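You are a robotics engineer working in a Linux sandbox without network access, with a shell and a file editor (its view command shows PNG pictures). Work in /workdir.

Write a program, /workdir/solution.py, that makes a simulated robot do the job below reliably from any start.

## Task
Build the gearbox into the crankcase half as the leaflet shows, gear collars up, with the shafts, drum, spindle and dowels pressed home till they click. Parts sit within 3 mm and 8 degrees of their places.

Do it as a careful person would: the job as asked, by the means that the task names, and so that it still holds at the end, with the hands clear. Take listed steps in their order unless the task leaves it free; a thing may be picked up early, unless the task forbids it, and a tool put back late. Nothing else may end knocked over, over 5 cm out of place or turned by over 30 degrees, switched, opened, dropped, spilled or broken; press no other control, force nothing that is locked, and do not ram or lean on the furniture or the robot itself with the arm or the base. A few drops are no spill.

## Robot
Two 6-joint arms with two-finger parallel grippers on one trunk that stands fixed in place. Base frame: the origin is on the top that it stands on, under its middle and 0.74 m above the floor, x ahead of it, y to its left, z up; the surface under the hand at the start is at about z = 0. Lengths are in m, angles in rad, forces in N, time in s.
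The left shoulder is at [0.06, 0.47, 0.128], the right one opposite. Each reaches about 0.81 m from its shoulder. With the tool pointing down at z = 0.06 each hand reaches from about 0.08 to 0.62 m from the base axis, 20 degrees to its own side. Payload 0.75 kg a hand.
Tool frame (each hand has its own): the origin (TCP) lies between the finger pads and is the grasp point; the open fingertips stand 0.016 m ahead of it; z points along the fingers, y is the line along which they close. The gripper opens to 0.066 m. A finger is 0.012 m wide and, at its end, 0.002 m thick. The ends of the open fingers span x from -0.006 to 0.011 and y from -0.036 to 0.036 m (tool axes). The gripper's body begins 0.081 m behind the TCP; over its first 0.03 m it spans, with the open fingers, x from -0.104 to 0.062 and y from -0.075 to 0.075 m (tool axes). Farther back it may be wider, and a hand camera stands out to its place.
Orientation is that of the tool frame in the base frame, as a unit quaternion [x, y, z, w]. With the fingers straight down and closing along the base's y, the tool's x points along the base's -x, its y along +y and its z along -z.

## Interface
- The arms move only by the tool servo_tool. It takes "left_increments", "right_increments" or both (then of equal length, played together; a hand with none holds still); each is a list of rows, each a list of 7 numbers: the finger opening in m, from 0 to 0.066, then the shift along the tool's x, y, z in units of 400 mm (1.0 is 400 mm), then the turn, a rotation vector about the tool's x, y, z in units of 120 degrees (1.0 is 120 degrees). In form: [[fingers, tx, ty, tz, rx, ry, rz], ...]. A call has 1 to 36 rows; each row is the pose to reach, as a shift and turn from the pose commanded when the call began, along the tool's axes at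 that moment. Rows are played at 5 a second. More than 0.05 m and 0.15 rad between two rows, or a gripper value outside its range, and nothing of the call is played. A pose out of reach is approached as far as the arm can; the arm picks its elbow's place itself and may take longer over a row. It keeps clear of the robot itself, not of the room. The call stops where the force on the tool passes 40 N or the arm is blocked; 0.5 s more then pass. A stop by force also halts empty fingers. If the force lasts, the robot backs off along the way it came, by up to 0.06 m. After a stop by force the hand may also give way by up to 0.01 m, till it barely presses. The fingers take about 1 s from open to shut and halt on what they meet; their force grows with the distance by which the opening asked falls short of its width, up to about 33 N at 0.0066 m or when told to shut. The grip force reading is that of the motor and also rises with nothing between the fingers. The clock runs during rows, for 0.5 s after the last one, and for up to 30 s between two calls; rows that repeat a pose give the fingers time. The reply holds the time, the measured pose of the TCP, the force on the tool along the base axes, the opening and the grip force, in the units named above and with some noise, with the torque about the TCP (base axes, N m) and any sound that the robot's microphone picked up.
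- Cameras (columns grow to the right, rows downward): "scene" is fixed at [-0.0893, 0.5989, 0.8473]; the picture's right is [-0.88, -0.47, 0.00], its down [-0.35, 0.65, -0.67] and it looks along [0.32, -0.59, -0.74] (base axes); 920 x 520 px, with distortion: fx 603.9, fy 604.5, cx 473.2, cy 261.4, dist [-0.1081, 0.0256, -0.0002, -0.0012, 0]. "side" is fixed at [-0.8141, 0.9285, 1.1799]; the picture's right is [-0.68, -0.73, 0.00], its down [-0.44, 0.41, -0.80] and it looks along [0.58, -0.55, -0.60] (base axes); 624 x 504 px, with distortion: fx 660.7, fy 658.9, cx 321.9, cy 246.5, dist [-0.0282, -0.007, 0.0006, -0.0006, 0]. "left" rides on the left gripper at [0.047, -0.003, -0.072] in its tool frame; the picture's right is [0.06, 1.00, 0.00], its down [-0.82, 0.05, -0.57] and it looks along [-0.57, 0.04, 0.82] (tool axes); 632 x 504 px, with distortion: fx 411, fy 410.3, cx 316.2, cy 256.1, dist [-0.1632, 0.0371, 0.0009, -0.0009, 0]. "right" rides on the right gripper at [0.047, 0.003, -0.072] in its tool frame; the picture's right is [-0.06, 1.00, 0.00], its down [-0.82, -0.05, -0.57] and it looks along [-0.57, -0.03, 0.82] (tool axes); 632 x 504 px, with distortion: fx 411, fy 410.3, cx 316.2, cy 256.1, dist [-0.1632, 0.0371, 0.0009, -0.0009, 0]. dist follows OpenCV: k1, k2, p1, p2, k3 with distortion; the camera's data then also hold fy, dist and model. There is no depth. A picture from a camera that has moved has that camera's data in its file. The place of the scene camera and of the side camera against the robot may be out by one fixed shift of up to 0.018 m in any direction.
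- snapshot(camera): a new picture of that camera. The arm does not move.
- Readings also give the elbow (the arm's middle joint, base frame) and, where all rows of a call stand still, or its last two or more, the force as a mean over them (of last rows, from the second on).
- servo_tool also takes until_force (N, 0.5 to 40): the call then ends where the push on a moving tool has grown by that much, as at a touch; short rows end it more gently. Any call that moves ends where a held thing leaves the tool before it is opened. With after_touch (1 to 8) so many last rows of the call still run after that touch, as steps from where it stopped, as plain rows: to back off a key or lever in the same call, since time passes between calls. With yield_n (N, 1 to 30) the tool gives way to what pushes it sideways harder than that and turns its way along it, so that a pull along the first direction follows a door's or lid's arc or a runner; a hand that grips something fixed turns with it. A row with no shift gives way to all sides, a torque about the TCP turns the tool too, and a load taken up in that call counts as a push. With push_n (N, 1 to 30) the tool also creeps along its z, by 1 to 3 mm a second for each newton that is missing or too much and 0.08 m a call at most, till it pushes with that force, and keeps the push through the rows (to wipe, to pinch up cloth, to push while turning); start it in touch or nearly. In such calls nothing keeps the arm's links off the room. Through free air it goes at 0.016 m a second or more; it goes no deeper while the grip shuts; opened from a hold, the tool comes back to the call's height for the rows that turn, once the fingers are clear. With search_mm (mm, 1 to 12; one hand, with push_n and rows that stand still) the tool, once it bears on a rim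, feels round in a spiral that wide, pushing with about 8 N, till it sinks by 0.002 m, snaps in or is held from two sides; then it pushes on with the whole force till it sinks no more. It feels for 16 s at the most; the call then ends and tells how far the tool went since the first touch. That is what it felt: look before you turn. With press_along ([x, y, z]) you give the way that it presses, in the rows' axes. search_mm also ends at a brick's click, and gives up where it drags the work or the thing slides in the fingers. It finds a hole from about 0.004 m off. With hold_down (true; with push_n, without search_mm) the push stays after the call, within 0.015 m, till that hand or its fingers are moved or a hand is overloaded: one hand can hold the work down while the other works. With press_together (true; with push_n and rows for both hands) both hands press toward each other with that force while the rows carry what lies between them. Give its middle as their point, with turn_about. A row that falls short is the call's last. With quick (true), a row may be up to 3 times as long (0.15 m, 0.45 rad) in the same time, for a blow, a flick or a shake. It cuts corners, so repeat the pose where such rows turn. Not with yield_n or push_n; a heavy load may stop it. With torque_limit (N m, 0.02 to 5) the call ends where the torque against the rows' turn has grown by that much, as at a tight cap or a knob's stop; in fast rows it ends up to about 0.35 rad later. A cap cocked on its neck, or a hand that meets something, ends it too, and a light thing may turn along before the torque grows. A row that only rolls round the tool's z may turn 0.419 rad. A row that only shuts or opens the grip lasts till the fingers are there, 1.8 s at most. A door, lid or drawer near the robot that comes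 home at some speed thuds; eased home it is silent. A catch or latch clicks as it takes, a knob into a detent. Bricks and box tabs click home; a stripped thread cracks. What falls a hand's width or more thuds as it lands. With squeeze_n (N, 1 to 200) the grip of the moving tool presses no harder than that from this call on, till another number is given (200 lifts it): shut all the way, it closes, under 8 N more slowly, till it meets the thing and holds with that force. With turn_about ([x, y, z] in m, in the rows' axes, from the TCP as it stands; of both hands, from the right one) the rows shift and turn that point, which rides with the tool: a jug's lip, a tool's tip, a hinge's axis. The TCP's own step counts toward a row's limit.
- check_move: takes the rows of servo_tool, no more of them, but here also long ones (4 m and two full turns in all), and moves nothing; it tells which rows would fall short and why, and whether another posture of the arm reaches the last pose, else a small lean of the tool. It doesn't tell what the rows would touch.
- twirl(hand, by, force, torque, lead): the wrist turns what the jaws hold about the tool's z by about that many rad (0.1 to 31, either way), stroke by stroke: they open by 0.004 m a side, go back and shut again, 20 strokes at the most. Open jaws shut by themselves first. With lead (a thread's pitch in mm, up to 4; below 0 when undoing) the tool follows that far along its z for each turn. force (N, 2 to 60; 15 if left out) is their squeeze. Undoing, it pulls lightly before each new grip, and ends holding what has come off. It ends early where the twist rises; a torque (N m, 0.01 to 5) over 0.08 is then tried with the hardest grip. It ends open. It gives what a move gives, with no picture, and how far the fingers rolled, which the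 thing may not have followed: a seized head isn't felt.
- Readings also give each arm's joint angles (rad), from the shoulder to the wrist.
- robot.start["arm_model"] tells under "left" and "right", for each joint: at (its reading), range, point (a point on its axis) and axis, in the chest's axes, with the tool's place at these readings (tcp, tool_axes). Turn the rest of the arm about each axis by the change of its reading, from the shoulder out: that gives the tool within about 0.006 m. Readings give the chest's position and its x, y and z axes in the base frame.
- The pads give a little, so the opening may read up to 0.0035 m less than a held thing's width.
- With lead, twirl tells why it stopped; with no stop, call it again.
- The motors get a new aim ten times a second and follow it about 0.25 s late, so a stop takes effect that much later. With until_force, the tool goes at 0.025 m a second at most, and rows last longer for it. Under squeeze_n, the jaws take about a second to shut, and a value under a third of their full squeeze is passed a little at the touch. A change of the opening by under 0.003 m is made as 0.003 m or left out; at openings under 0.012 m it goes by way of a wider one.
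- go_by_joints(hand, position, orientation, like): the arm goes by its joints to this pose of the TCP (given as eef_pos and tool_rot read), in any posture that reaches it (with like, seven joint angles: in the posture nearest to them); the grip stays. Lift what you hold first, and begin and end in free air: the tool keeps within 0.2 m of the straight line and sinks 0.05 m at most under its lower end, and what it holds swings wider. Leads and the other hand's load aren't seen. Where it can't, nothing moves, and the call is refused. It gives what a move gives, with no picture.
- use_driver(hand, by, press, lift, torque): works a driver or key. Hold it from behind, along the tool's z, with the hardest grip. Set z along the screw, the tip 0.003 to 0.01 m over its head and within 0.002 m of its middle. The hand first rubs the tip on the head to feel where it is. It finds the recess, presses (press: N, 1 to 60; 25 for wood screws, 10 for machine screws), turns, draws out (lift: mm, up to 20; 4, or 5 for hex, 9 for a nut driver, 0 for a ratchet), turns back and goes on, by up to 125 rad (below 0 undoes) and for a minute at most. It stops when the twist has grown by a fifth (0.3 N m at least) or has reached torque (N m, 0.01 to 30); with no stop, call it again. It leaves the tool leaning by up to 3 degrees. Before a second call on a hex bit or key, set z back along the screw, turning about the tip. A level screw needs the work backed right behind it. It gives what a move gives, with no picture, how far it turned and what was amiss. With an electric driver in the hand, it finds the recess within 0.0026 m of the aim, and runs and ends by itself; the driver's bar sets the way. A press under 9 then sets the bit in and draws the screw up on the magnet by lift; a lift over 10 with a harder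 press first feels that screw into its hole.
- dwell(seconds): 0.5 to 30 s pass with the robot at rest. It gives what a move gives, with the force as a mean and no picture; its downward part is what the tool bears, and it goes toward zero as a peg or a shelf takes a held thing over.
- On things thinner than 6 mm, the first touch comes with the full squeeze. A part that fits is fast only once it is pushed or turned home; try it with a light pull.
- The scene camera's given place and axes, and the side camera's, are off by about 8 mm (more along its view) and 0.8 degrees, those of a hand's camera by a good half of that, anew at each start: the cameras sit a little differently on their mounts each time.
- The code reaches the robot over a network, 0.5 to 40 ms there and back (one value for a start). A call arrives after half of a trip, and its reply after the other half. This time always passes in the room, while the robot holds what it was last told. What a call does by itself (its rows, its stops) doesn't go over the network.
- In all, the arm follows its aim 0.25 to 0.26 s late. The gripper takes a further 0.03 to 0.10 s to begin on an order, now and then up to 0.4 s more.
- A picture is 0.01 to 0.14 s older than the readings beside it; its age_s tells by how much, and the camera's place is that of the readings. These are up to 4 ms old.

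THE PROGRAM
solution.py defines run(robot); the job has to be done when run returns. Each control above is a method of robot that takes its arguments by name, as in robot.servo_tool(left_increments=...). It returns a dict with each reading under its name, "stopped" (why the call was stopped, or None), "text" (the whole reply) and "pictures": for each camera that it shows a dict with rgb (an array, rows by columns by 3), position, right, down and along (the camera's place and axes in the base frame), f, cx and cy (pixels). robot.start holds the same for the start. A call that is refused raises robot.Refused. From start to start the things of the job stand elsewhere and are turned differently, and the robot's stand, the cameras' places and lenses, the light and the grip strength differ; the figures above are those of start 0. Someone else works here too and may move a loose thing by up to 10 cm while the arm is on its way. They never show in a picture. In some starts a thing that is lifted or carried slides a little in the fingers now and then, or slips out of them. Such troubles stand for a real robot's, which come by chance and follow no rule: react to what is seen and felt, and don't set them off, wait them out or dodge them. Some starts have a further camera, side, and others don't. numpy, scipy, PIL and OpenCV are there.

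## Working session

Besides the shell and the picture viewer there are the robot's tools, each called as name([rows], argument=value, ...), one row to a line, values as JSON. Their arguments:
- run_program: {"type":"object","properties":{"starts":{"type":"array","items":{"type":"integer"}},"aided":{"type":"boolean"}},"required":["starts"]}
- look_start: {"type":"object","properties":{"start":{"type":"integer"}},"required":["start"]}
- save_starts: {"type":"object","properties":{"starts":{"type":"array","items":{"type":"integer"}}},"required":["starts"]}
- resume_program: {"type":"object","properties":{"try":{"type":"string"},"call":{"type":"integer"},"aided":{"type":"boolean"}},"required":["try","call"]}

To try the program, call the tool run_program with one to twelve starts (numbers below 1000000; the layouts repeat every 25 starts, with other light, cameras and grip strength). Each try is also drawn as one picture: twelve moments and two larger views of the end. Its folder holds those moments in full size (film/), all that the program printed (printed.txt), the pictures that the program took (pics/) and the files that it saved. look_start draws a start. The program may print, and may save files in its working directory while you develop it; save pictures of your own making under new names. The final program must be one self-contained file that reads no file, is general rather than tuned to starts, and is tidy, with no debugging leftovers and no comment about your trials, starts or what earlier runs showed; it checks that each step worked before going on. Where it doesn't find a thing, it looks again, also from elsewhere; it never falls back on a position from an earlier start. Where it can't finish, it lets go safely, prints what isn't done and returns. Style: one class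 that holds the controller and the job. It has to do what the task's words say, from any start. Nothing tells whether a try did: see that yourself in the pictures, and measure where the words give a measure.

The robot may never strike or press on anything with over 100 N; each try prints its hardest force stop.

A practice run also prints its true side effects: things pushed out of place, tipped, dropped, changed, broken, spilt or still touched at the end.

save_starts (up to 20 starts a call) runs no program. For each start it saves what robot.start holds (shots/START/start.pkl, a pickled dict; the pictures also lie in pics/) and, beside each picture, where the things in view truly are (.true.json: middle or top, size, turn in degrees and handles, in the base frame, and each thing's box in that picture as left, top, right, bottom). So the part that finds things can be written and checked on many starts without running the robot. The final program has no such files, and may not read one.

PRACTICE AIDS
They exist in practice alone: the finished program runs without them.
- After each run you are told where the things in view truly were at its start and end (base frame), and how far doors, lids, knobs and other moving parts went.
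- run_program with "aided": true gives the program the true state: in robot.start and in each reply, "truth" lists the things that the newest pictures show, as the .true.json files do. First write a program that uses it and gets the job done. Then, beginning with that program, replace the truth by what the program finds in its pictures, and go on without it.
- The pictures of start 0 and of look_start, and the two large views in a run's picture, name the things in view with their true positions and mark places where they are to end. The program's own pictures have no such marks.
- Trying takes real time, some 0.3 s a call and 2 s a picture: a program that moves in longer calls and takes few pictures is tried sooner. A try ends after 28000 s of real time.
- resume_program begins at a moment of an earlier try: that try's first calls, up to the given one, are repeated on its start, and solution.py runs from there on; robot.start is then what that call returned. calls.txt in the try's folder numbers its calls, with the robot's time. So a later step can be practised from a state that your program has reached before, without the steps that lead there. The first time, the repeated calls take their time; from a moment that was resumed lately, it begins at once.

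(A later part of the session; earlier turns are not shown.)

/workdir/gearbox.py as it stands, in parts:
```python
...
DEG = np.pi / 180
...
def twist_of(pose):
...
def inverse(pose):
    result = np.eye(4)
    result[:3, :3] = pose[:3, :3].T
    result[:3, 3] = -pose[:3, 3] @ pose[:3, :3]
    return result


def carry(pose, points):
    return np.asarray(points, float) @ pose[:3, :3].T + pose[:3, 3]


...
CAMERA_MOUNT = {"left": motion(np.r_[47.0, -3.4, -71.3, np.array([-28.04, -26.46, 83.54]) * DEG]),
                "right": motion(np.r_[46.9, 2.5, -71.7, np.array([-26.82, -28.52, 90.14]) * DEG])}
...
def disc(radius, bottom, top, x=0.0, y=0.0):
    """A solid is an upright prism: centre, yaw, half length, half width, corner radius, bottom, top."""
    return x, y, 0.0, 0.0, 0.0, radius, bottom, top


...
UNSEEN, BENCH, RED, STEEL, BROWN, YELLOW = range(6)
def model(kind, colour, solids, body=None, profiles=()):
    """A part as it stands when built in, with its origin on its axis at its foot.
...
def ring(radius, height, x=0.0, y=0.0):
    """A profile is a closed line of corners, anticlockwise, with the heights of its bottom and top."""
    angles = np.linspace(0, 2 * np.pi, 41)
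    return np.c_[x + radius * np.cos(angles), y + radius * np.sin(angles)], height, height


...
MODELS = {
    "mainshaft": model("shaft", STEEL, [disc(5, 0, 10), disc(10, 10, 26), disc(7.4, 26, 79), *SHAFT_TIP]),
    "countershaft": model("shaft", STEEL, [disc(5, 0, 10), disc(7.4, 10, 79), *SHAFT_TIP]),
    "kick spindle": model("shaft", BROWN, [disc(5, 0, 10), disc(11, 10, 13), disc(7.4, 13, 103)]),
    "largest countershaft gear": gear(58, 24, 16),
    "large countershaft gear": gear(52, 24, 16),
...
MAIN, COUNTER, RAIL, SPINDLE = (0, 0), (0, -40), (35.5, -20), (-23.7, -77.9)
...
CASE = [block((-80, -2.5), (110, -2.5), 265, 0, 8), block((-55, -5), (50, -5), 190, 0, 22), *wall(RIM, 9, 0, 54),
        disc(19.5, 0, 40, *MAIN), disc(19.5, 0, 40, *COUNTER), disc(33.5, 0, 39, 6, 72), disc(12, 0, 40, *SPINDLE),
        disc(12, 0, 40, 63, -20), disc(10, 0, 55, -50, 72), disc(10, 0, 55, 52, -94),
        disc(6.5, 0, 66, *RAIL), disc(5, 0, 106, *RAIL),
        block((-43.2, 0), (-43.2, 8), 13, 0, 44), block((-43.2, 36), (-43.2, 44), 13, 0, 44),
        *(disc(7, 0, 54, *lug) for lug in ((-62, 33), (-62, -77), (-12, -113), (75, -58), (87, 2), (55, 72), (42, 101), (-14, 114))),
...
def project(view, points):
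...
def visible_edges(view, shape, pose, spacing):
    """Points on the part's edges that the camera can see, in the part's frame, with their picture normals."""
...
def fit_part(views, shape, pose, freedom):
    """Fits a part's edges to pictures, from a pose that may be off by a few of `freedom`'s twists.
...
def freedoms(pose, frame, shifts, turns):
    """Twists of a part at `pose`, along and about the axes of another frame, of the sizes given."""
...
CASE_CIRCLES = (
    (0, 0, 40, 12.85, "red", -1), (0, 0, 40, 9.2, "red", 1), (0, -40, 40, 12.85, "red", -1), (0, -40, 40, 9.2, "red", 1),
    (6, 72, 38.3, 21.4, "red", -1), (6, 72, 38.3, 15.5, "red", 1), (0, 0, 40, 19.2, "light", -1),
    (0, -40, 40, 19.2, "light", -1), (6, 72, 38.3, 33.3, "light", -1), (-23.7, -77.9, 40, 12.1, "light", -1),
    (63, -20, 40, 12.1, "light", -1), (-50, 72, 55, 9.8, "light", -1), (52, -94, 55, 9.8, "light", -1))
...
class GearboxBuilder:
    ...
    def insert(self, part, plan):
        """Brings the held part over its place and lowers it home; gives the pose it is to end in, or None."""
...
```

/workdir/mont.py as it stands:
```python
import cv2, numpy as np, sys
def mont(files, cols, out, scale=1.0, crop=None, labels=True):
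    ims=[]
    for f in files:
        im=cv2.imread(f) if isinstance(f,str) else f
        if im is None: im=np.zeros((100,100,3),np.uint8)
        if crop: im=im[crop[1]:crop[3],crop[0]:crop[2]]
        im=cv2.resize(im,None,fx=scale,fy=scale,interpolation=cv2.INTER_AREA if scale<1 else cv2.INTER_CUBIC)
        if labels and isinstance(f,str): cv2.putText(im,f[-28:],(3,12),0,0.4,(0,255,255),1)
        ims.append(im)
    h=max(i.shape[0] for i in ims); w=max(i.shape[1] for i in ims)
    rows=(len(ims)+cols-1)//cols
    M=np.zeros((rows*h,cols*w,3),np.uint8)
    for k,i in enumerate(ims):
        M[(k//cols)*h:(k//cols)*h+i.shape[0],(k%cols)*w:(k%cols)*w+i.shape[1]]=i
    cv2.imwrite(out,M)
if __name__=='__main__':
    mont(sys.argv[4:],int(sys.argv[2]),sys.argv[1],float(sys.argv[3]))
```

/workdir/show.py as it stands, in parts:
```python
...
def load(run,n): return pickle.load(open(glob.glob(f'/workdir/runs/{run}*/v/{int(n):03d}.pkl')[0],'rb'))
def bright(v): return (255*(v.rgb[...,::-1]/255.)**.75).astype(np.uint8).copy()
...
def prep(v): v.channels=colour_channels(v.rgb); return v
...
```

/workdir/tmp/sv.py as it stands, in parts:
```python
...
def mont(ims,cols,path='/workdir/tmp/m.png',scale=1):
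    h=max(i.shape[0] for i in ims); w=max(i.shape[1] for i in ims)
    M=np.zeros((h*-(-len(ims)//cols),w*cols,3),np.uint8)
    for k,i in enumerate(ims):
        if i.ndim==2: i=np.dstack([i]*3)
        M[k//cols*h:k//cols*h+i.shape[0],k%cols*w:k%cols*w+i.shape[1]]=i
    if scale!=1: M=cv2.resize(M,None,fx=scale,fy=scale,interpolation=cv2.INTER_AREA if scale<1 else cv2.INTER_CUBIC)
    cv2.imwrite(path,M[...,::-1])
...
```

```bash
cd /workdir; cat exp.py harness.py solution.py fits.py show.py tmp/rf.py
```

```text
from gearbox import *
from harness import *
from truthworld import *
def hl(T):
    h=np.arctan2(-T[0,1],T[1,1]); return round(h/DEG),round(np.arctan2(T[0,2]*np.cos(h)+T[1,2]*np.sin(h),-T[2,2])/DEG)
class Exp(GearboxBuilder):
    def log(s,*a): s.robot.log(*a)
    def look(s,h):
        v=super().look(h); s.last=v; return v
    def keep(s,tag,part,before,after):
        v=Record(**{k:x for k,x in vars(s.last).items() if k not in('channels','edges','hidden','tints')}); v.steady=s.last.edges if tag=='held' else None; v.tag=tag; v.n=s.robot.n; v.name=part.name; v.expect=before; v.fitted=after
        c=carry(after,[19.5*(part.name=='shift fork'),0,part.model.height/2]); d=twist_of(inverse(s.last.tool)@after@inverse(before)@s.last.tool); msg=''
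        ts=[t for t in s.robot.truth or [] if t['name']==part.name]
        if ts:
            t=min(ts,key=lambda t:np.linalg.norm(1000*np.array(t['centre'])-c)); msg='truth-fit %s tilt %s yaw %s'%(1000*np.array(t['centre'])-c,t['tilt'],t['yaw'])
        s.log('  ',tag,'moved',after[:3,3]-before[:3,3],'rot',d[3:]/DEG,'tilt %.1f'%(np.arccos(after[2,2].clip(-1,1))/DEG),'found %.2f'%FOUND[0],msg)
        os.makedirs('v',exist_ok=True); pickle.dump(v,open('v/%03d.pkl'%v.n,'wb'))
    def refit_resting(s,h,p,*a):
        b=p.pose; r=super().refit_resting(h,p,*a); s.keep('rest',p,b,p.pose); return r
    def plan_stage(s,part,stage):
        t=time.time(); p=super().plan_stage(part,stage)
        s.log('plan',part.name,carry(part.pose,part.model.middle),'cost %.1f'%p.cost,*([p.hand,hl(p.pose@p.grip),'to',p.goal.pose[:3,3]] if p.cost<np.inf else []),'%.0fs'%(time.time()-t)); return p
    def look_down(s,x,y,*a):
        v=super().look_down(x,y,*a)
        if a: s.log('look_down',x,y,*a,v and v.hand,'missing',[p.name for p in s.parts if p.pose is None])
        return v
    def map_bench(s,views):
        pickle.dump(([Record(**{k:x for k,x in vars(v).items() if k!='channels'}) for v in views],s.case,s.offsets,s.mount),open('survey.pkl','wb')); super().map_bench(views)
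    def refit_held(s,p):
        g=p.grip; r=super().refit_held(p); s.keep('held',p,s.last.tool@inverse(g),s.last.tool@inverse(p.grip)); return r
    trail=None
    def close_in(s,h,pt,place,*a,**k):
        s.trail=[]; r=super().close_in(h,pt,place,*a,**k); e=carry(s.tool(h),pt)-place
        s.log('   close_in',' '.join('%.1f'%x for x in s.trail),'->',e); s.trail=None; return r
    def slide(s,h,pt,place,*a,**k):
        if s.trail is not None: s.trail.append(np.hypot(*(carry(s.tool(h),pt)-place)[:2]))
        r=super().slide(h,pt,place,*a,**k)
        if s.trail is None: s.log('   slide to z %.1f'%place[2],'miss',carry(s.tool(h),pt)-place,'F',np.round(s.reading[h+'_wrist_force']))
        return r
    def play(s,h,path,**k):
        r=super().play(h,path,**k)
        if 'push' in k: s.log('   push',carry(s.tool(h),[2.5,0,16])-s.case[:3,3],'F',np.round(s.reading.get(h+'_mean force',s.reading[h+'_wrist_force'])))
        return r
    def send(s,h,poses,way,**k):
        q0=s.joints(h); l0=s.lead[h].copy(); c0=s.command(h); r=super().send(h,poses,way,**k)
        pickle.dump((s.robot.n,h,q0,l0,c0,np.array([arm_joints(h,p) for p in poses]),way,s.joints(h),k.get('touching',False)),open('moves.pkl','ab')); return r
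    def set_fingers(s,h,o,**k):
        T=s.tool(h); super().set_fingers(h,o,**k); s.log('   fingers %.0f -> %.1f'%(o,s.width(h)),'tool moved',s.tool(h)[:3,3]-T[:3,3])
    def report(s,h,p):
        s.look(h); s.keep('after',p,p.pose,p.pose)
    def let_go(s,p,pose):
        super().let_go(p,pose); s.report(p.hand,p)
    def press_home(s,h,p):
        r=super().press_home(h,p); s.report(h,p); return r
import gearbox
FOUND=[0]; _fit=gearbox.fit_part
def _f(*a,**k):
    r=_fit(*a,**k); FOUND[0]=r[1]; return r
gearbox.fit_part=_f
def checkpoint(b,k):
    b.last=None; pickle.dump((k,b.robot.n,state(b)),open('ck%02d.pkl'%k,'wb')); b.log('== checkpoint',k)
def boot(robot,cls,ck=None):
    if ck:
        k,n,st=pickle.load(open('/workdir/runs/'+ck,'rb')); b=cls(Proxy(robot,n)); b.__dict__.update(st); return b,k
    return cls(Proxy(robot)),None

def main(robot,ck=None,last=99,cls=Exp):
    b,k=boot(robot,cls,ck)
    try:
        if k is None:
            b.survey(b.calibrate()); b.log('case',b.case[:3,3])
            b.search(lambda: any(p.pose is None for p in b.parts),b.case[:3,3]*[1,1,0]); k=0; checkpoint(b,0)
        for k in range(k,min(last,len(STAGES))):
            if not b.build_in(STAGES[k],b.parts[k]): b.log('FAILED',k,STAGES[k].name); print('FAILED',k,STAGES[k].name); break
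            checkpoint(b,k+1)
    except Exception:
        b.log(traceback.format_exc()); print(traceback.format_exc()[-600:])
"""Dev only: logging proxy, checkpoints."""
import pickle, time, os, re, traceback, numpy as np
np.set_printoptions(precision=1, suppress=True, linewidth=170)
class Proxy:
    def __init__(s, robot, n0=0):
        s._r=robot; s.start=robot.start; s.Refused=robot.Refused; s.n=n0; s.f=open('log.txt','w'); s.t0=time.time(); s.truth=robot.start.get('truth'); s.spent={}
    def log(s,*a):
        print('[%d %.0fs]'%(s.n,time.time()-s.t0),*a,file=s.f,flush=True)
    def __getattr__(s,name):
        fn=getattr(s._r,name)
        def call(**kw):
            t=time.time(); r=fn(**kw); s.n+=1; s.spent[name]=s.spent.get(name,0)+time.time()-t
            if r.get('truth') is not None: s.truth=r['truth']
            if name!='snapshot':
                extra=[l for l in r['text'].split('\n') if not re.match(r'(t:|left_|right_|chest |left joints allow|right joints allow)',l) and l.strip()]
                if extra or r.get('stopped'): s.log('   <%s>'%name,r.get('stopped'),'|',' / '.join(extra)[:300])
            return r
        return call
def state(b): return {k:v for k,v in b.__dict__.items() if k not in('robot','reading')}
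import sys; sys.path.insert(0,'/workdir')
from exp import *
def run(robot): main(robot)
"""Dev: overlays of fits. usage: fits.py run n n n"""
import sys
from show import *
ims=[]
ns=sys.argv[2:] or sorted(int(f[-7:-4]) for f in glob.glob(f'/workdir/runs/{sys.argv[1]}*/v/*.pkl'))
for n in ns:
    v=prep(load(sys.argv[1],n)); ims.append(overlay(v,MODELS[v.name],[v.expect,v.fitted],size=400 if len(ns)<7 else 300,text=f'{n} {v.tag} {v.name}'))
mont(ims,3 if len(ns)<7 else 5,'/workdir/tmp/m.png')
"""Dev: montage of saved views. usage: show.py run n n n..."""
import sys,glob,pickle
from gearbox import *
from mont import mont
def load(run,n): return pickle.load(open(glob.glob(f'/workdir/runs/{run}*/v/{int(n):03d}.pkl')[0],'rb'))
def bright(v): return (255*(v.rgb[...,::-1]/255.)**.75).astype(np.uint8).copy()
def overlay(v,shape,poses,size=320,scale=1.5,text=''):
    pts=[project(v,carry(T,visible_edges(v,shape,T,1.)[0])) for T in poses]
    allp=np.concatenate(pts); c=(allp.min(0)+allp.max(0))/2 if len(allp) else np.array([316,200.])
    if len(allp): scale=min(4,size/(np.ptp(allp,axis=0).max()+30))
    M=np.array([[scale,0,size/2-c[0]*scale],[0,scale,size/2-c[1]*scale]]); im=cv2.warpAffine(bright(v),M,(size,size),flags=cv2.INTER_CUBIC)
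    for p,col in zip(pts[::-1],((0,255,0),(0,0,255),(255,0,0))):
        for q in p*scale+M[:,2]: cv2.circle(im,tuple((q*16).round().astype(int)),8,col,-1,cv2.LINE_AA,4)
    cv2.putText(im,text,(3,14),0,.45,(0,255,255),1); return im
def prep(v): v.channels=colour_channels(v.rgb); return v
if __name__=='__main__':
    ims=[]
    for n in sys.argv[2:]:
        v=load(sys.argv[1],n); im=bright(v); cv2.putText(im,f'{n} {v.tag}',(3,14),0,.5,(0,255,255),1); ims.append(im)
    mont(ims,3,'/workdir/tmp/m.png')
import sys; sys.path.insert(0,'/workdir')
from show import *
import time
np.set_printoptions(precision=1,suppress=True)
run=sys.argv[1]
ns=sys.argv[2:] or sorted(int(f[-7:-4]) for f in glob.glob(f'/workdir/runs/{run}*/v/*.pkl'))
ims=[]
for n in ns:
    v=prep(load(run,n)); m=MODELS[v.name]; T=v.expect; t=time.time()
    if v.tag=='held':
        edge_field(v); v.edges=v.steady
        F=freedoms(T,v.tool@shift(z=10),(.8,.3,.8),(.5,2,.5))
    else:
        keyed=m.kind in('fork','strainer') or abs(T[2,2])<.7
        F=freedoms(T,shift(*carry(T,Z*m.height/2)),(2.5,2.5,0),(0,0,4*keyed))
    P,f=fit_part([v],m,T,F)
    print(n,v.tag,v.name,P[:3,3]-T[:3,3],twist_of(inverse(T)@P)[3:]/DEG,'%.2f'%f,'%.1fs'%(time.time()-t))
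    ims.append(overlay(v,m,[P],size=300,text=f'{n} {v.tag} {f:.2f}'))
mont(ims,6,'/workdir/tmp/m.png')
```

```bash
cd /workdir; grep -n "def find_surroundings" gearbox.py; sed -n 1148,1185p gearbox.py; cat truthworld.py; cat runs/023_start3/log.txt | cut -c1-220 | tail -50; ls runs/023_start3 runs/023_start3/v runs/023_start3/film
```

```text
1149:    def find_surroundings(self, shares):

    def find_surroundings(self, shares):
        """Adds the case, the leaflet behind it and the walls at the bench's end to the fixtures."""
        bench = carry(inverse(self.case), GRID[shares[BENCH] > 0.6])
        back, right = np.percentile(bench[:, 0], 99.9), np.percentile(bench[:, 1], 0.1)
        self.fixtures += [Record(pose=self.case, solids=CASE),
                          Record(pose=self.case, solids=[block((back + 50, -900), (back + 50, 900), 100, 0, 900),
                                                         block((-900, right - 50), (900, right - 50), 100, 0, 900)])]
        ahead = carry(inverse(self.case), GRID)[..., 0] > PLATE[2, 0]
        sheet = carry(inverse(self.case), max(patches(ahead & (shares[BENCH] < 0.2) & shares[BENCH:].any(0), 60), key=len))
        front = sheet[:, 0].min()
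        sides = np.sort(sheet[sheet[:, 0] < front + 40, 1])[[0, -1]]
        self.fixtures.append(Record(pose=self.case @ shift(front - 3, sides.mean()) @ turn(Y * 25 * DEG),
                                    solids=[block((0, 0), (250, 0), np.ptp(sides) + 8, 0, 320)]))

    def find_racks(self, views):
        """Finds the wooden racks that these views show whole, and the parts that stand in them."""
        shares = chart(views, RACK_TOP - 1)
        wood = cv2.morphologyEx(np.uint8((shares[BROWN] > 0.3) & (shares[BENCH] < 0.35)), cv2.MORPH_CLOSE, np.ones((7, 7)))
        for patch in patches(wood, 22):
            centre, angle, length, width = bounding_box(patch)
            for index, rack in enumerate(RACKS):
                if abs(length - rack.length) > 14 or abs(width - rack.width) > 12:
                    continue
                board = [block((-rack.length / 2, 0), (rack.length / 2, 0), rack.width, 0, RACK_TOP)]
                pose, ways = shift(*centre) @ turn(Z * angle), []
                pose, _ = fit_part(best_views(views, centre, length / 2, 3), model("rack", BROWN, board), pose,
                                   freedoms(pose, pose, (2, 2, 0), (0, 0, 1.5)))
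                for way in (pose, pose @ turn(Z * np.pi)):
                    fits = [(name, *fit_part(best_views(views, carry(way @ slot, MODELS[name].middle), 35), MODELS[name], way @ slot,
                                             freedoms(way @ slot, way, (1.5, 1.5, 0), (0, 0, 0)))) for name, slot in rack.slots]
                    ways.append((sum(fit[2] for fit in fits), way, fits))
                _, pose, fits = max(ways, key=lambda way: way[0])
                self.racks[index] = Record(pose=pose, solids=board + rack.ribs)
                for name, pose, found in fits:
                    if found > 0.28:
                        self.note({name: (1 + found, pose)})

"""Dev only: world from the true state."""
from gearbox import *
import json,glob,pickle
def part_pose(t):
    m=MODELS[t['name']]; c=1000*np.array(t['centre']); yaw=t['yaw']*DEG
    if t['name']=='shift fork': return shift(*c)@turn(Z*yaw)@shift(-19.5,0,-8)
    if t['tilt']>45:
        T=shift(*c)@turn(Z*yaw)@turn(Y*t['tilt']*DEG)@shift(z=-m.height/2); return T
    return shift(*c)@turn(Z*(yaw if t['name']=='oil strainer' else 0))@shift(z=-m.height/2-(.5 if m.kind=='shaft' else 0))
def furnish(b,truth):
    b.parts=[Record(name=t['name'],model=MODELS[t['name']],solids=MODELS[t['name']].solids,pose=part_pose(t),seated=False) for t in truth if t['name'] in MODELS]
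    P={}
    for p in b.parts: P.setdefault(p.name,p)
    T={t['name']:t for t in truth}
    b.fixtures=b.fixtures[:1]+[Record(pose=b.case,solids=CASE),Record(pose=b.case@shift(180,18,0)@turn(Y*25*DEG),solids=[block((0,0),(250,0),450,0,320)]),
      Record(pose=b.case,solids=[block((-600,-760),(600,-760),400,0,900),block((600,-800),(600,800),400,0,900)])]
    if 'mainshaft' in T:
        t=T['mainshaft']; R=shift(*(1000*np.array(t['centre'][:2])))@turn(Z*t['yaw']*DEG)@shift(77); b.fixtures.append(Record(pose=R,solids=SHAFT_RACK))
        if 'kick spindle' not in P: b.parts.append(Record(name='kick spindle',model=MODELS['kick spindle'],solids=MODELS['kick spindle'].solids,pose=shift(*carry(R,[83,0,6])),seated=False))
    if 'oil strainer' in T:
        t=T['oil strainer']; b.fixtures.append(Record(pose=shift(*(1000*np.array(t['centre'][:2])))@turn(Z*t['yaw']*DEG)@shift(-33,28),solids=WASHER_RACK))
def layout_truth(n):
    best={}
    for f in glob.glob(f'/workdir/shots/{n}/pics/*.true.json'):
        for t in json.load(open(f))['things']: best[(t['name'],tuple(t['centre']))]=t
    return list(best.values())
[62 69s] case [374.2  -1.4  -0. ]
[62 69s] == checkpoint 0
[62 70s] plan mainshaft [495.7 344.3  50. ] cost 1.8 left (90, 20) to [374.2  -1.4  28. ] 0s
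[65 75s]    rest moved [0.9 1.3 0.7] rot [0. 0. 0.] tilt 0.0 found 0.50 truth-fit [ 0.5  0.4 -0.2] tilt 0 yaw -91.0
[67 77s]    rest moved [ 0.1 -0.3  0.4] rot [-0.  0. -0.] tilt 0.0 found 0.31 truth-fit [ 0.4  0.7 -0.6] tilt 0 yaw -91.0
[73 79s]    close_in 0.9 0.6 1.1 0.9 1.0 1.7 -> [-0.6  0.2 -1.2]
[74 79s]    fingers 0 -> 13.9 tool moved [ 0.2  0.4 -0.5]
[76 81s]    held moved [0.3 2.4 1.1] rot [ 0.4 -1.8 -0.1] tilt 2.0 found 0.33 truth-fit [ 1.4  1.3 -1.6] tilt 0 yaw -91.0
[79 85s]    held moved [-0.2  0.5 -0.4] rot [-0.2  1.3  0.1] tilt 0.9 found 0.31 truth-fit [0.5 2.8 0.5] tilt 1 yaw 120.0
[81 87s]    held moved [-0.2  0.1 -0. ] rot [ 0.1  0.3 -0. ] tilt 0.4 found 0.37 truth-fit [-0.   3.   0.1] tilt 0 yaw 120.0
[85 88s]    close_in 1.9 0.9 0.9 1.3 -> [ 0.1  0.3 -0.3]
[86 89s]    slide to z 39.0 miss [ 0.6 -0.3  0.4] F [-0. -0.  2.]
[87 89s]    slide to z 33.0 miss [ 0.4 -0.8 -1.8] F [ 2. -2.  2.]
[88 90s]    fingers 22 -> 22.0 tool moved [-0.5  0.4 -0.7]
[90 91s]    after moved [0. 0. 0.] rot [0. 0. 0.] tilt 0.0 found 0.37 truth-fit [0.8 1.4 1.5] tilt 0 yaw 121.0
[94 95s]    close_in 1.7 1.9 0.3 -> [-0.1 -0.   1.4]
[95 96s]    slide to z 117.0 miss [-0.1  0.3 -0.2] F [ 4. -4.  1.]
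[96 97s]    push [ -0.8   4.7 108.3] F [ 2. -2.  4.]
[97 97s]    push [ -0.2   8.5 105.8] F [1. 1. 7.]
[98 98s]    push [ 4.5 17.6 97.6] F [-1.  7. 12.]
[99 98s]    push [ 8.2 27.8 80.7] F [-2. 12. 10.]
[100 99s]    <servo_tool> stopped in row 3 (left hand): the held thing left the tool; the commanded pose is now the measured one | stopped in row 3 (left hand): the held thing left the tool; the commanded pose is now the
[100 99s]    push [-7.  15.4 65.8] F [1. 0. 3.]
[103 101s]    after moved [0. 0. 0.] rot [ 0.  0. -0.] tilt 0.0 found 0.37 truth-fit [  0.8 -23.6 -23.5] tilt 92 yaw 175.0
[103 101s] FAILED 0 mainshaft
runs/023_start3:
calls.txt
ck00.pkl
film
film.png
log.txt
moves.pkl
pics
printed.txt
solution.py
survey.pkl
v

runs/023_start3/film:
00_0s.png
01_12s.png
02_33s.png
03_47s.png
04_61s.png
05_82s.png
06_93s.png
07_116s.png
08_137s.png
09_155s.png
10_181s.png
11_195s.png

runs/023_start3/v:
065.pkl
067.pkl
076.pkl
079.pkl
081.pkl
090.pkl
103.pkl
```

View /workdir/start0/pics/000_scene.png

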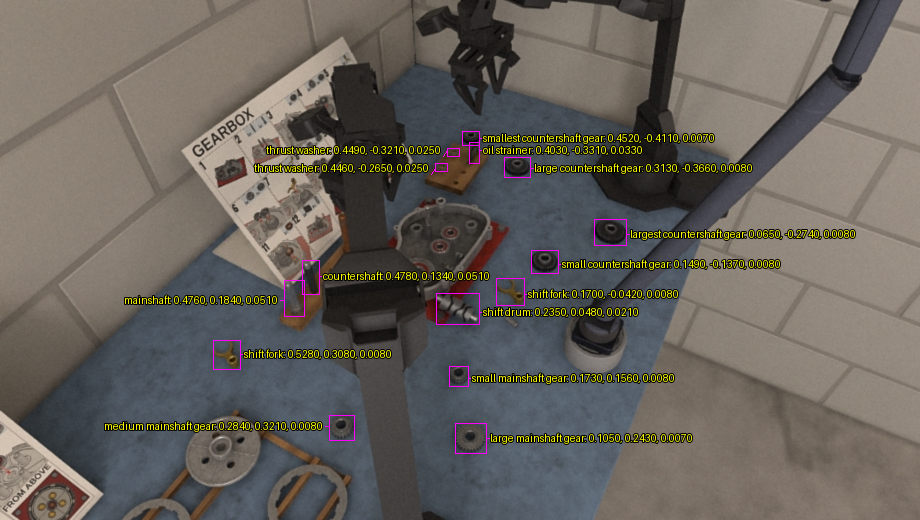

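```bash
cd /workdir; python3 show.py 023_start3 76 79 81 90 103
```

```text
(no output)
```

View /workdir/tmp/m.png

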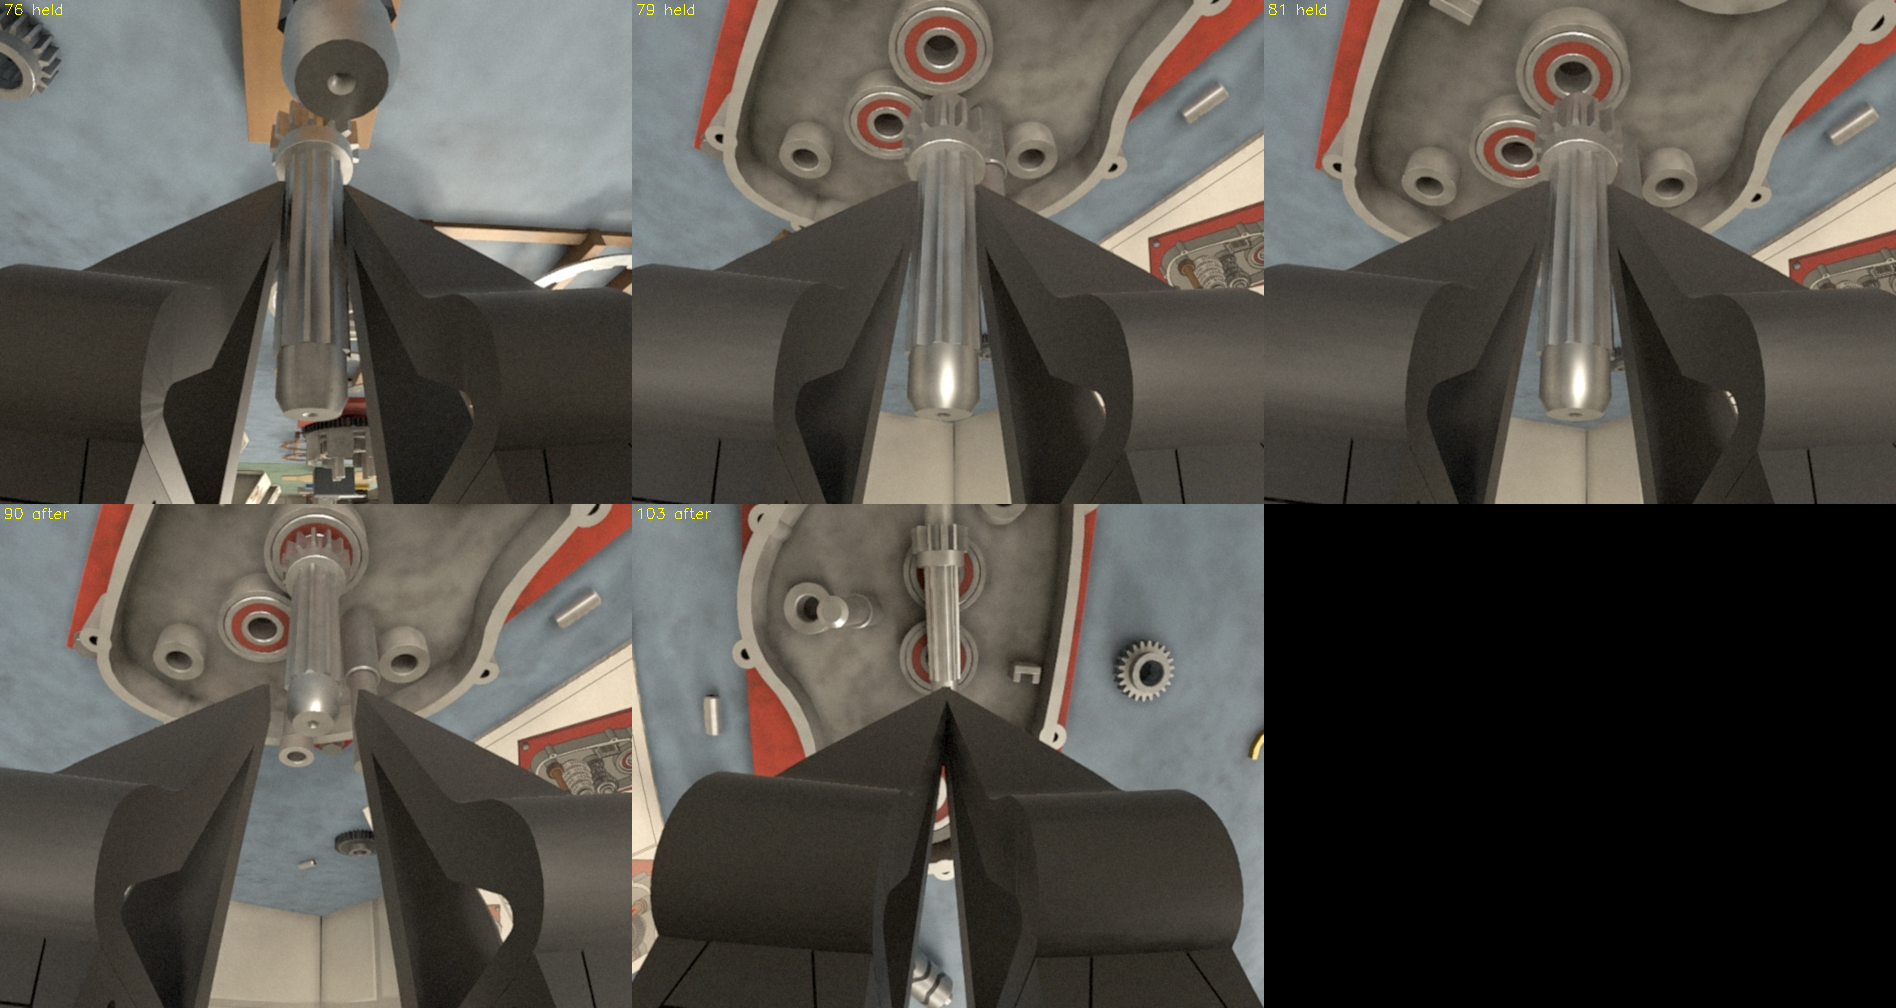

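```bash
cd /workdir; ls runs; grep -c heard runs/*/log.txt runs/*/printed.txt 2>/dev/null | grep -v ':0'; cat runs/023_start7/log.txt | cut -c1-200 | sed -n 22,110p
```

```text
003_start3
004_start3
005_start3
006_start3
007_start3
008_start3
008_start5
009_start5
010_start5
011_start3
012_start3
013_start3
014_start3
015_start3
016_start3
017_start3
018_start3
019_start3
020_start3
021_start3
022_start0
022_start13
022_start15
022_start22
022_start6
022_start7
023_start15
023_start3
023_start7
runs/012_start3/log.txt:1
runs/019_start3/log.txt:2
runs/023_start7/log.txt:2
[113 154s] == checkpoint 0
[113 154s] plan mainshaft [471.4 333.2  50. ] cost 1.8 left (80, 20) to [377.4  -1.5  27.9] 0s
[115 157s]    rest moved [ 0.7  0.4 -0.3] rot [-0.  0. -0.] tilt 0.0 found 0.53 truth-fit [-4.   1.4  0.8] tilt 0 yaw -100.0
[117 159s]    rest moved [-0.1 -0.8  0.8] rot [-0.  0. -0.] tilt 0.0 found 0.36 truth-fit [-3.9  2.2 -0.1] tilt 0 yaw -100.0
[120 160s]    close_in 1.1 0.7 0.2 -> [ 0.4 -0.5  0.4]
[121 161s]    fingers 0 -> 14.1 tool moved [-0.1 -0.  -0.2]
[123 163s]    held moved [ 0.4  1.4 -0.1] rot [-0.7 -0.4  0.1] tilt 1.5 found 0.36 truth-fit [-3.9  1.1 -0.1] tilt 1 yaw -100.0
[125 168s]    held moved [-0.2  0.1 -0.2] rot [ 0.1  0.4 -0. ] tilt 0.5 found 0.34 truth-fit [-3.5  2.5  0.2] tilt 0 yaw 120.0
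[127 169s]    held moved [-0.   0.   0.1] rot [ 0.  -0.1 -0. ] tilt 0.4 found 0.40 truth-fit [-3.5  2.3 -0. ] tilt 0 yaw 120.0
[133 172s]    close_in 1.6 1.8 0.8 1.3 1.1 0.7 -> [-0.3 -0.  -0.2]
[134 173s]    slide to z 39.0 miss [ 1.2 -0.1  1.5] F [ 1. -3.  1.]
[135 174s]    slide to z 33.0 miss [-0.  -2.   1.9] F [ 2. -1.  2.]
[136 174s]    slide to z 30.9 miss [-0.3 -2.   2.6] F [ 0. -3.  1.]
[137 175s]    slide to z 30.9 miss [-0.3 -2.   2.4] F [-0. -2.  2.]
[138 175s]    fingers 22 -> 22.1 tool moved [-0.2 -0.1 -0.3]
[140 176s]    after moved [0. 0. 0.] rot [ 0. -0.  0.] tilt 0.0 found 0.40 truth-fit [-2.4  1.5  1.6] tilt 0 yaw 121.0
[144 178s]    close_in 0.2 1.3 0.7 -> [-0.3 -0.6  2.1]
[145 179s]    slide to z 116.9 miss [ 0.6 -0.5  2.1] F [ 1. -4.  3.]
[146 179s]    push [ -0.6   0.5 118.8] F [ 1. -2. 11.]
[147 180s]    push [  0.4   0.  118.8] F [-1.  3. 22.]
[148 180s]    <servo_tool> None | heard: snap
[148 180s]    push [  0.3  -0.  117.8] F [ 1. -0. 29.]
[151 182s]    after moved [0. 0. 0.] rot [0. 0. 0.] tilt 0.0 found 0.40 truth-fit [-2.4  1.5  0.6] tilt 0 yaw 120.0
[151 182s] == checkpoint 1
[151 183s] plan countershaft [462.5 284.3  50. ] cost 4.3 left (50, 30) to [377.3 -41.5  27.9] 0s
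[153 185s]    rest moved [ 0.5  0.6 -0.7] rot [0. 0. 0.] tilt 0.0 found 0.73 truth-fit [-3.9  1.2  1.2] tilt 0 yaw -100.0
[155 186s]    rest moved [-0.   0.1  0.6] rot [ 0. -0.  0.] tilt 0.0 found 0.61 truth-fit [-3.9  1.1  0.5] tilt 0 yaw -100.0
[159 188s]    close_in 0.7 1.4 1.2 1.2 -> [-0.6  0.1 -1. ]
[160 189s]    fingers 0 -> 13.8 tool moved [ 0.3 -0.5  0.1]
[162 190s]    held moved [ 0.1 -0.4  0.8] rot [-0.1  1.  -0. ] tilt 1.1 found 0.50 truth-fit [-4.5  1.  -0.7] tilt 1 yaw -99.0
[164 193s]    held moved [-0.2  0.  -0.4] rot [-0.   0.3  0. ] tilt 0.0 found 0.47 truth-fit [-4.4  1.4  0.3] tilt 1 yaw -150.0
[166 195s]    held moved [-1.6  0.   0. ] rot [-0.   0.9  0. ] tilt 0.8 found 0.50 truth-fit [-3.3  1.8  0.2] tilt 2 yaw -150.0
[169 196s]    close_in 1.0 0.7 0.6 -> [ 0.4 -0.1  1.7]
[170 197s]    slide to z 39.0 miss [-0.7 -0.8 -1.3] F [ 2. -4.  1.]
[171 197s]    slide to z 33.0 miss [-0.8 -1.   1.5] F [-0. -1.  2.]
[172 198s]    slide to z 30.9 miss [-0.6 -1.3  0.5] F [ 2. -6.  2.]
[173 198s]    fingers 22 -> 21.8 tool moved [ 0.5  1.6 -1.3]
[175 199s]    after moved [0. 0. 0.] rot [-0. -0. -0.] tilt 0.0 found 0.50 truth-fit [-2.3  1.5  1.6] tilt 0 yaw -149.0
[180 203s]    close_in 1.8 0.9 0.9 -> [0.6 0.1 0.4]
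[181 204s]    slide to z 116.9 miss [-0.4 -0.1  2. ] F [ 5. -7.  0.]
[182 204s]    push [ -1.1 -39.2 118.6] F [ 4. -6. 10.]
[183 205s]    <servo_tool> None | heard: snap
[183 205s]    push [ -1.9 -38.7 117.4] F [-1.  2. 18.]
[186 206s]    after moved [0. 0. 0.] rot [-0.  0. -0.] tilt 0.0 found 0.50 truth-fit [-2.3  1.5  0.6] tilt 0 yaw -148.0
[186 206s] == checkpoint 2
[186 208s] plan largest countershaft gear [ 229.9 -276.     8. ] cost 2.0 right (-160, 20) to [377.3 -41.5  39.9] 1s
[191 214s]    rest moved [ 0.5 -0.2  0.4] rot [0. 0. 0.] tilt 0.0 found 0.67 truth-fit [-2.4  2.2 -0.4] tilt 0 yaw -101.0
[193 215s]    rest moved [-0.1  0.1 -0. ] rot [0. 0. 0.] tilt 0.0 found 0.63 truth-fit [-2.2  2.2 -0.3] tilt 0 yaw -101.0
[196 216s]    close_in 0.2 0.6 0.4 -> [-0.3 -0.2  0.9]
[197 217s]    fingers 0 -> 57.0 tool moved [-0.1 -0.3 -0.9]
[199 219s]    held moved [-1.  -0.4  0.1] rot [ 0.1 -0.1 -0.1] tilt 0.6 found 0.65 truth-fit [-2.1  1.9 -0.2] tilt 1 yaw -101.0
[201 222s]    held moved [-0.1  0.  -0. ] rot [-0. -0. -0.] tilt 0.4 found 0.66 truth-fit [-1.6  1.6 -0.2] tilt 0 yaw 139.0
[203 224s]    held moved [-0. -0. -0.] rot [-0.1  0.   0. ] tilt 0.2 found 0.67 truth-fit [-1.7  1.6 -0.4] tilt 0 yaw 139.0
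[206 226s]    close_in 1.7 0.4 0.9 -> [ 0.3 -0.   1.5]
[207 226s]    slide to z 116.0 miss [ 0.8 -0.1 -0.1] F [0. 1. 1.]
[208 227s]    slide to z 110.0 miss [0.2 0.5 1. ] F [0. 0. 2.]
[209 227s]    slide to z 102.0 miss [ 0.1 -0.1 -0.2] F [-1.  0.  2.]
[210 229s]    slide to z 39.9 miss [ 0.2 -0.2  0.7] F [-0.  0.  4.]
[211 230s]    fingers 65 -> 64.6 tool moved [0.4 1.1 0.4]
[213 231s]    after moved [0. 0. 0.] rot [0. 0. 0.] tilt 0.0 found 0.67 truth-fit [-2.3  1.5  0.1] tilt 0 yaw 140.0
[213 231s] == checkpoint 3
[213 232s] plan small mainshaft gear [351.9 234.8   8. ] cost 2.4 left (180, 20) to [377.4  -1.5  55.9] 1s
[217 237s]    rest moved [0. 0. 0.] rot [0. 0. 0.] tilt 0.0 found 0.27 truth-fit [-2.9  2.2  0. ] tilt 0 yaw 74.0
[218 238s]    fingers 38 -> 38.1 tool moved [-0.4 -0.4 -0.3]
[221 240s] look_down 352.0 234.0 250 left missing ['small mainshaft gear']
[223 243s] look_down 402.0 342.0 250 left missing ['small mainshaft gear']
[223 244s] plan small mainshaft gear [352.4 234.3   8. ] cost 2.4 left (180, 20) to [377.4  -1.5  55.9] 1s
[225 247s]    rest moved [0. 0. 0.] rot [0. 0. 0.] tilt 0.0 found 0.26 truth-fit [-3.4  2.7  0. ] tilt 0 yaw 74.0
[226 247s]    fingers 38 -> 38.1 tool moved [ 0.   0.  -1.5]
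[229 250s] look_down 352.0 234.0 250 left missing ['small mainshaft gear']
[229 252s] plan small mainshaft gear [353.4 233.7   8. ] cost 2.4 left (180, 20) to [377.4  -1.5  55.9] 1s
[231 255s]    rest moved [0. 0. 0.] rot [0. 0. 0.] tilt 0.0 found 0.25 truth-fit [-4.4  3.3  0. ] tilt 0 yaw 74.0
[232 255s]    fingers 38 -> 38.1 tool moved [-0.4 -0.2 -0.2]
[235 258s] look_down 354.0 234.0 250 left missing ['small mainshaft gear']
[235 260s] plan small mainshaft gear [352.8 234.9   8. ] cost 2.4 left (180, 20) to [377.4  -1.5  55.9] 1s
[237 263s]    rest moved [0. 0. 0.] rot [0. 0. 0.] tilt 0.0 found 0.23 truth-fit [-3.8  2.1  0. ] tilt 0 yaw 74.0
[238 263s]    fingers 38 -> 38.1 tool moved [-0.4 -0.2 -0.2]
[241 265s] look_down 352.0 234.0 250 left missing ['small mainshaft gear']
[241 267s] plan small mainshaft gear [352.  234.8   8. ] cost 2.4 left (180, 20) to [377.4  -1.5  55.9] 1s
[243 270s]    rest moved [0. 0. 0.] rot [0. 0. 0.] tilt 0.0 found 0.25 truth-fit [-3.   2.2  0. ] tilt 0 yaw 74.0
[244 270s]    fingers 38 -> 38.1 tool moved [-0.   0.4 -0.5]
[247 272s] look_down 352.0 234.0 250 left missing ['small mainshaft gear']
[247 274s] plan small mainshaft gear [351.8 234.4   8. ] cost 2.4 left (180, 20) to [377.4  -1.5  55.9] 1s
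[249 277s]    rest moved [0. 0. 0.] rot [0. 0. 0.] tilt 0.0 found 0.26 truth-fit [-2.8  2.6  0. ] tilt 0 yaw 74.0
[250 277s]    fingers 38 -> 38.1 tool moved [-0.3 -0.1 -0.2]
[253 279s] look_down 352.0 234.0 250 left missing ['small mainshaft gear']
[253 281s] plan small mainshaft gear [352.4 234.8   8. ] cost 2.4 left (180, 20) to [377.4  -1.5  55.9] 1s
[255 283s]    rest moved [-1.7 -1.6  0.2] rot [0. 0. 0.] tilt 0.0 found 0.27 truth-fit [-1.7  3.8 -0.2] tilt 0 yaw 74.0
[257 284s]    rest moved [0. 0. 0.] rot [0. 0. 0.] tilt 0.0 found 0.22 truth-fit [-1.7  3.8 -0.2] tilt 0 yaw 74.0
```

```bash
cd /workdir; cat runs/023_start15/log.txt | cut -c1-200 | sed -n 1,70p
```

```text
[62 69s] case [368.9   1.4  -0.1]
[62 69s] == checkpoint 0
[62 69s] plan mainshaft [471.2 348.5  50. ] cost 1.8 left (90, 20) to [368.9   1.4  27.9] 1s
[65 75s]    rest moved [-0.4 -1.9  0.2] rot [-0.  0. -0.] tilt 0.0 found 0.40 truth-fit [ 6.3 -1.6  0.3] tilt 0 yaw -84.0
[67 76s]    rest moved [-0.1 -1.3  1.3] rot [-0.  0. -0.] tilt 0.0 found 0.29 truth-fit [ 6.4 -0.3 -1.1] tilt 0 yaw -84.0
[71 77s]    close_in 1.2 0.4 0.7 0.9 -> [-0.2 -0.  -0.5]
[72 78s]    fingers 0 -> 14.0 tool moved [-0.5  0.6 -2.2]
[74 79s]    held moved [-0.1 -0.8  0.4] rot [0.1 0.2 0. ] tilt 0.6 found 0.30 truth-fit [ 7.2  1.9 -1.9] tilt 1 yaw -83.0
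[76 83s]    held moved [0.1 0.  0.1] rot [-0.  -0.4  0. ] tilt 0.6 found 0.25 truth-fit [ 8.3 -2.6 -0.8] tilt 0 yaw 131.0
[78 85s]    held moved [0.1 0.2 0.1] rot [-0.1 -0.1  0.1] tilt 0.5 found 0.28 truth-fit [ 8.1 -3.2 -0.4] tilt 0 yaw 130.0
[81 86s]    close_in 0.6 0.5 0.4 -> [0.2 0.3 1.5]
[82 87s]    slide to z 39.0 miss [0.2 0.4 1.1] F [-0.  3.  5.]
[83 87s]    slide to z 33.0 miss [ 1.5 -2.2  7.2] F [-0.  1.  8.]
[86 89s]    held moved [0.3 0.2 0. ] rot [-0.2 -0.   0.1] tilt 0.4 found 0.25 truth-fit [ 8.  -3.  -0.9] tilt 5 yaw 131.0
[92 92s]    close_in 0.8 2.7 0.2 0.9 1.6 1.4 -> [-0.   0.2 -0.2]
[93 92s]    slide to z 39.0 miss [ 1.5 -2.   2.5] F [0. 2. 2.]
[94 93s]    slide to z 33.0 miss [ 1.3 -1.6  3.6] F [ 1. -2.  2.]
[95 94s]    slide to z 30.9 miss [ 1.  -1.4  3.7] F [1. 0. 1.]
[96 94s]    slide to z 30.9 miss [ 1.1 -1.2  2.9] F [ 3. -3.  2.]
[99 97s]    held moved [0. 0. 0.] rot [ 0. -0.  0.] tilt 0.2 found 0.18 truth-fit [ 8.1 -3.4 -0.1] tilt 3 yaw 132.0
[106 100s]    close_in 2.8 2.5 1.2 1.3 0.8 0.7 1.1 -> [ 0.1  0.3 -0.3]
[107 101s]    slide to z 39.0 miss [ 1.4 -1.6  2.9] F [1. 0. 2.]
[108 102s]    slide to z 33.0 miss [ 2.5 -3.2  7.9] F [ 3. -2. 10.]
[111 104s]    held moved [-0.9  2.1  0.5] rot [0.1 2.4 0.1] tilt 2.0 found 0.23 truth-fit [ 7.3 -3.5 -0.9] tilt 4 yaw 132.0
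[114 106s]    close_in 2.7 2.8 0.1 -> [-0.3 -0.2  2.2]
[115 107s]    slide to z 39.0 miss [ 0.1 -0.8  2.3] F [-1.  3.  4.]
[116 108s]    slide to z 33.0 miss [ 2.2 -4.1  8.4] F [ 2. -3. 11.]
[119 110s]    held moved [ 0.1 -0.1 -0.1] rot [ 0.  -0.3  0. ] tilt 0.7 found 0.24 truth-fit [ 7.8 -4.1 -1.3] tilt 5 yaw 132.0
[124 113s]    close_in 4.5 0.8 0.5 1.2 0.7 -> [ 0.2  0.2 -0.7]
[125 114s]    slide to z 39.0 miss [ 0.8 -0.5  1.4] F [ 4. -5.  3.]
[126 114s]    slide to z 33.0 miss [ 1.1 -2.3  2.5] F [ 3. -4.  2.]
[127 115s]    slide to z 30.9 miss [ 1.3 -2.2  4.5] F [ 2. -5.  2.]
[128 115s]    slide to z 30.9 miss [ 1.5 -2.4  2.7] F [ 1. -6.  3.]
[131 118s]    held moved [-1.2  1.7  0. ] rot [ 0.   2.6 -0. ] tilt 2.0 found 0.22 truth-fit [ 7.4 -4.  -0.5] tilt 3 yaw 133.0
[139 124s]    close_in 4.2 2.4 0.7 1.1 1.3 0.7 2.0 0.9 -> [ 0.5  1.2 -0.6]
[140 124s]    slide to z 39.0 miss [ 1.7 -0.2  2. ] F [-5.  8. -1.]
[141 125s]    slide to z 33.0 miss [ 3.4 -5.2  8. ] F [ 2. -2.  7.]
[142 126s] FAILED 0 mainshaft
```

```bash
cd /workdir; cat > tmp/cf.py <<'E'
import sys; sys.path.insert(0,'/workdir')
from show import *
np.set_printoptions(precision=1,suppress=True)
run=sys.argv[1]
st=pickle.load(open(f'/workdir/runs/{run}/ck00.pkl','rb'))[2]; case=st['case']
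print(case[:3,3],np.arctan2(case[1,0],case[0,0])/DEG,{h:(np.round(o*1000)) for h,o in st['offsets'].items()},{h:twist_of(inverse(CAMERA_MOUNT[h])@m)*[1,1,1,1000,1000,1000] for h,m in st['mount'].items()})
M=model('case',STEEL,CASE,[disc(1,0,1)],[ring(r,z,x,y) for x,y,z,r,_,_ in CASE_CIRCLES]+[ring(5.3,40,*MAIN),ring(5.3,40,*COUNTER)])
ims=[]
for n in sys.argv[2:]:
    v=prep(load(run,n))
    P,f=fit_part([v],M,case,freedoms(case,v.tool,(1.5,1.5,1.5),(.2,.2,.3)))
    print(n,v.tag,v.name,'case moved',P[:3,3]-case[:3,3],twist_of(inverse(case)@P)[3:]/DEG,'%.2f'%f)
    im=bright(v)
    for T,col in ((case,(0,0,255)),(P,(0,255,0))):
        for q in project(v,carry(T,visible_edges(v,M,T,1.5)[0])): cv2.circle(im,tuple((q*16).round().astype(int)),8,col,-1,cv2.LINE_AA,4)
    m=MODELS[v.name]
    for q in project(v,carry(v.fitted,visible_edges(v,m,v.fitted,1.5)[0])): cv2.circle(im,tuple((q*16).round().astype(int)),8,(0,255,255),-1,cv2.LINE_AA,4)
    ims.append(cv2.resize(im[:450,100:532],None,fx=1.45,fy=1.45,interpolation=cv2.INTER_CUBIC))
mont(ims[:3],3,'/workdir/tmp/m.png')
E
python3 tmp/cf.py 023_start3 79 81 90;  python3 tmp/cf.py 023_start7 125 127 140 164 166 201 203; python3 tmp/cf.py 023_start15 76 78 86 99 111
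```

```text
[374.2  -1.4  -0. ] 0.08678676281915611 {'left': array([-11.,  -3.,  -2.,  31.,   8.,  19.]), 'right': array([  2.,  -1.,   2., -11.,   9.,  22.])} {'left': array([ 0.5,  0. , -6.8,  1.1,  3.8,  1.9]), 'right': array([-0.4, -0.2,  7.3, -1.8, -3.3, -1.5])}
79 held mainshaft case moved [-0.1  0.3 -0. ] [ 0.  -0.1 -0. ] 0.64
81 held mainshaft case moved [ 0.   0.1 -0. ] [ 0.  -0.2 -0.1] 0.53
90 after mainshaft case moved [-0.2  0.4  0.2] [ 0.  -0.1 -0. ] 0.59
[377.4  -1.5  -0.1] -0.11021607693807209 {'left': array([ -6.,   1.,  -2.,  26., -14., -53.]), 'right': array([ 16.,   4.,  -6., -52.,   1., -76.])} {'left': array([-0.7, -1.4, -3.8,  0.7, -3.2, -0.8]), 'right': array([ 3.9, -2. ,  0.4,  0. ,  0.8, -1.4])}
125 held mainshaft case moved [0.2 0.  0.1] [-0.  -0.1 -0. ] 0.62
127 held mainshaft case moved [0.  0.2 0.2] [-0.  -0.1 -0.1] 0.58
140 after mainshaft case moved [0.  0.2 0. ] [ 0. -0. -0.] 0.63
164 held countershaft case moved [-0.7 -0.3 -0.2] [ 0.  -0.   0.1] 0.54
166 held countershaft case moved [-0.6 -0.2 -0.2] [-0.  -0.1  0.1] 0.52
201 held largest countershaft gear case moved [-0.5  0.2  0.3] [ 0.  0. -0.] 0.24
203 held largest countershaft gear case moved [-0.3 -0.1  0.5] [-0.  -0.   0.1] 0.25
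[368.9   1.4  -0.1] 1.363149840828796 {'left': array([  0.,   0.,  -3., -14.,  39.,  -6.]), 'right': array([  53.,    4.,    2., -106.,  -26.,  -46.])} {'left': array([-1. ,  0.1,  0.5, -0.6, -2.8, -1.6]), 'right': array([-0.4, -0.9, -6.4,  4.7,  8.8,  3.7])}
76 held mainshaft case moved [-1.3 -0.6 -0.4] [-0.   0.  -0.1] 0.66
78 held mainshaft case moved [-1.2 -0.6  0. ] [-0.1 -0.  -0. ] 0.51
86 held mainshaft case moved [-1.3 -0.6 -0. ] [-0.1  0.  -0. ] 0.53
99 held mainshaft case moved [-1.2 -0.5 -0. ] [-0.1 -0.   0. ] 0.53
111 held mainshaft case moved [-1.3 -0.5 -0.2] [-0.1  0.   0.1] 0.54
```

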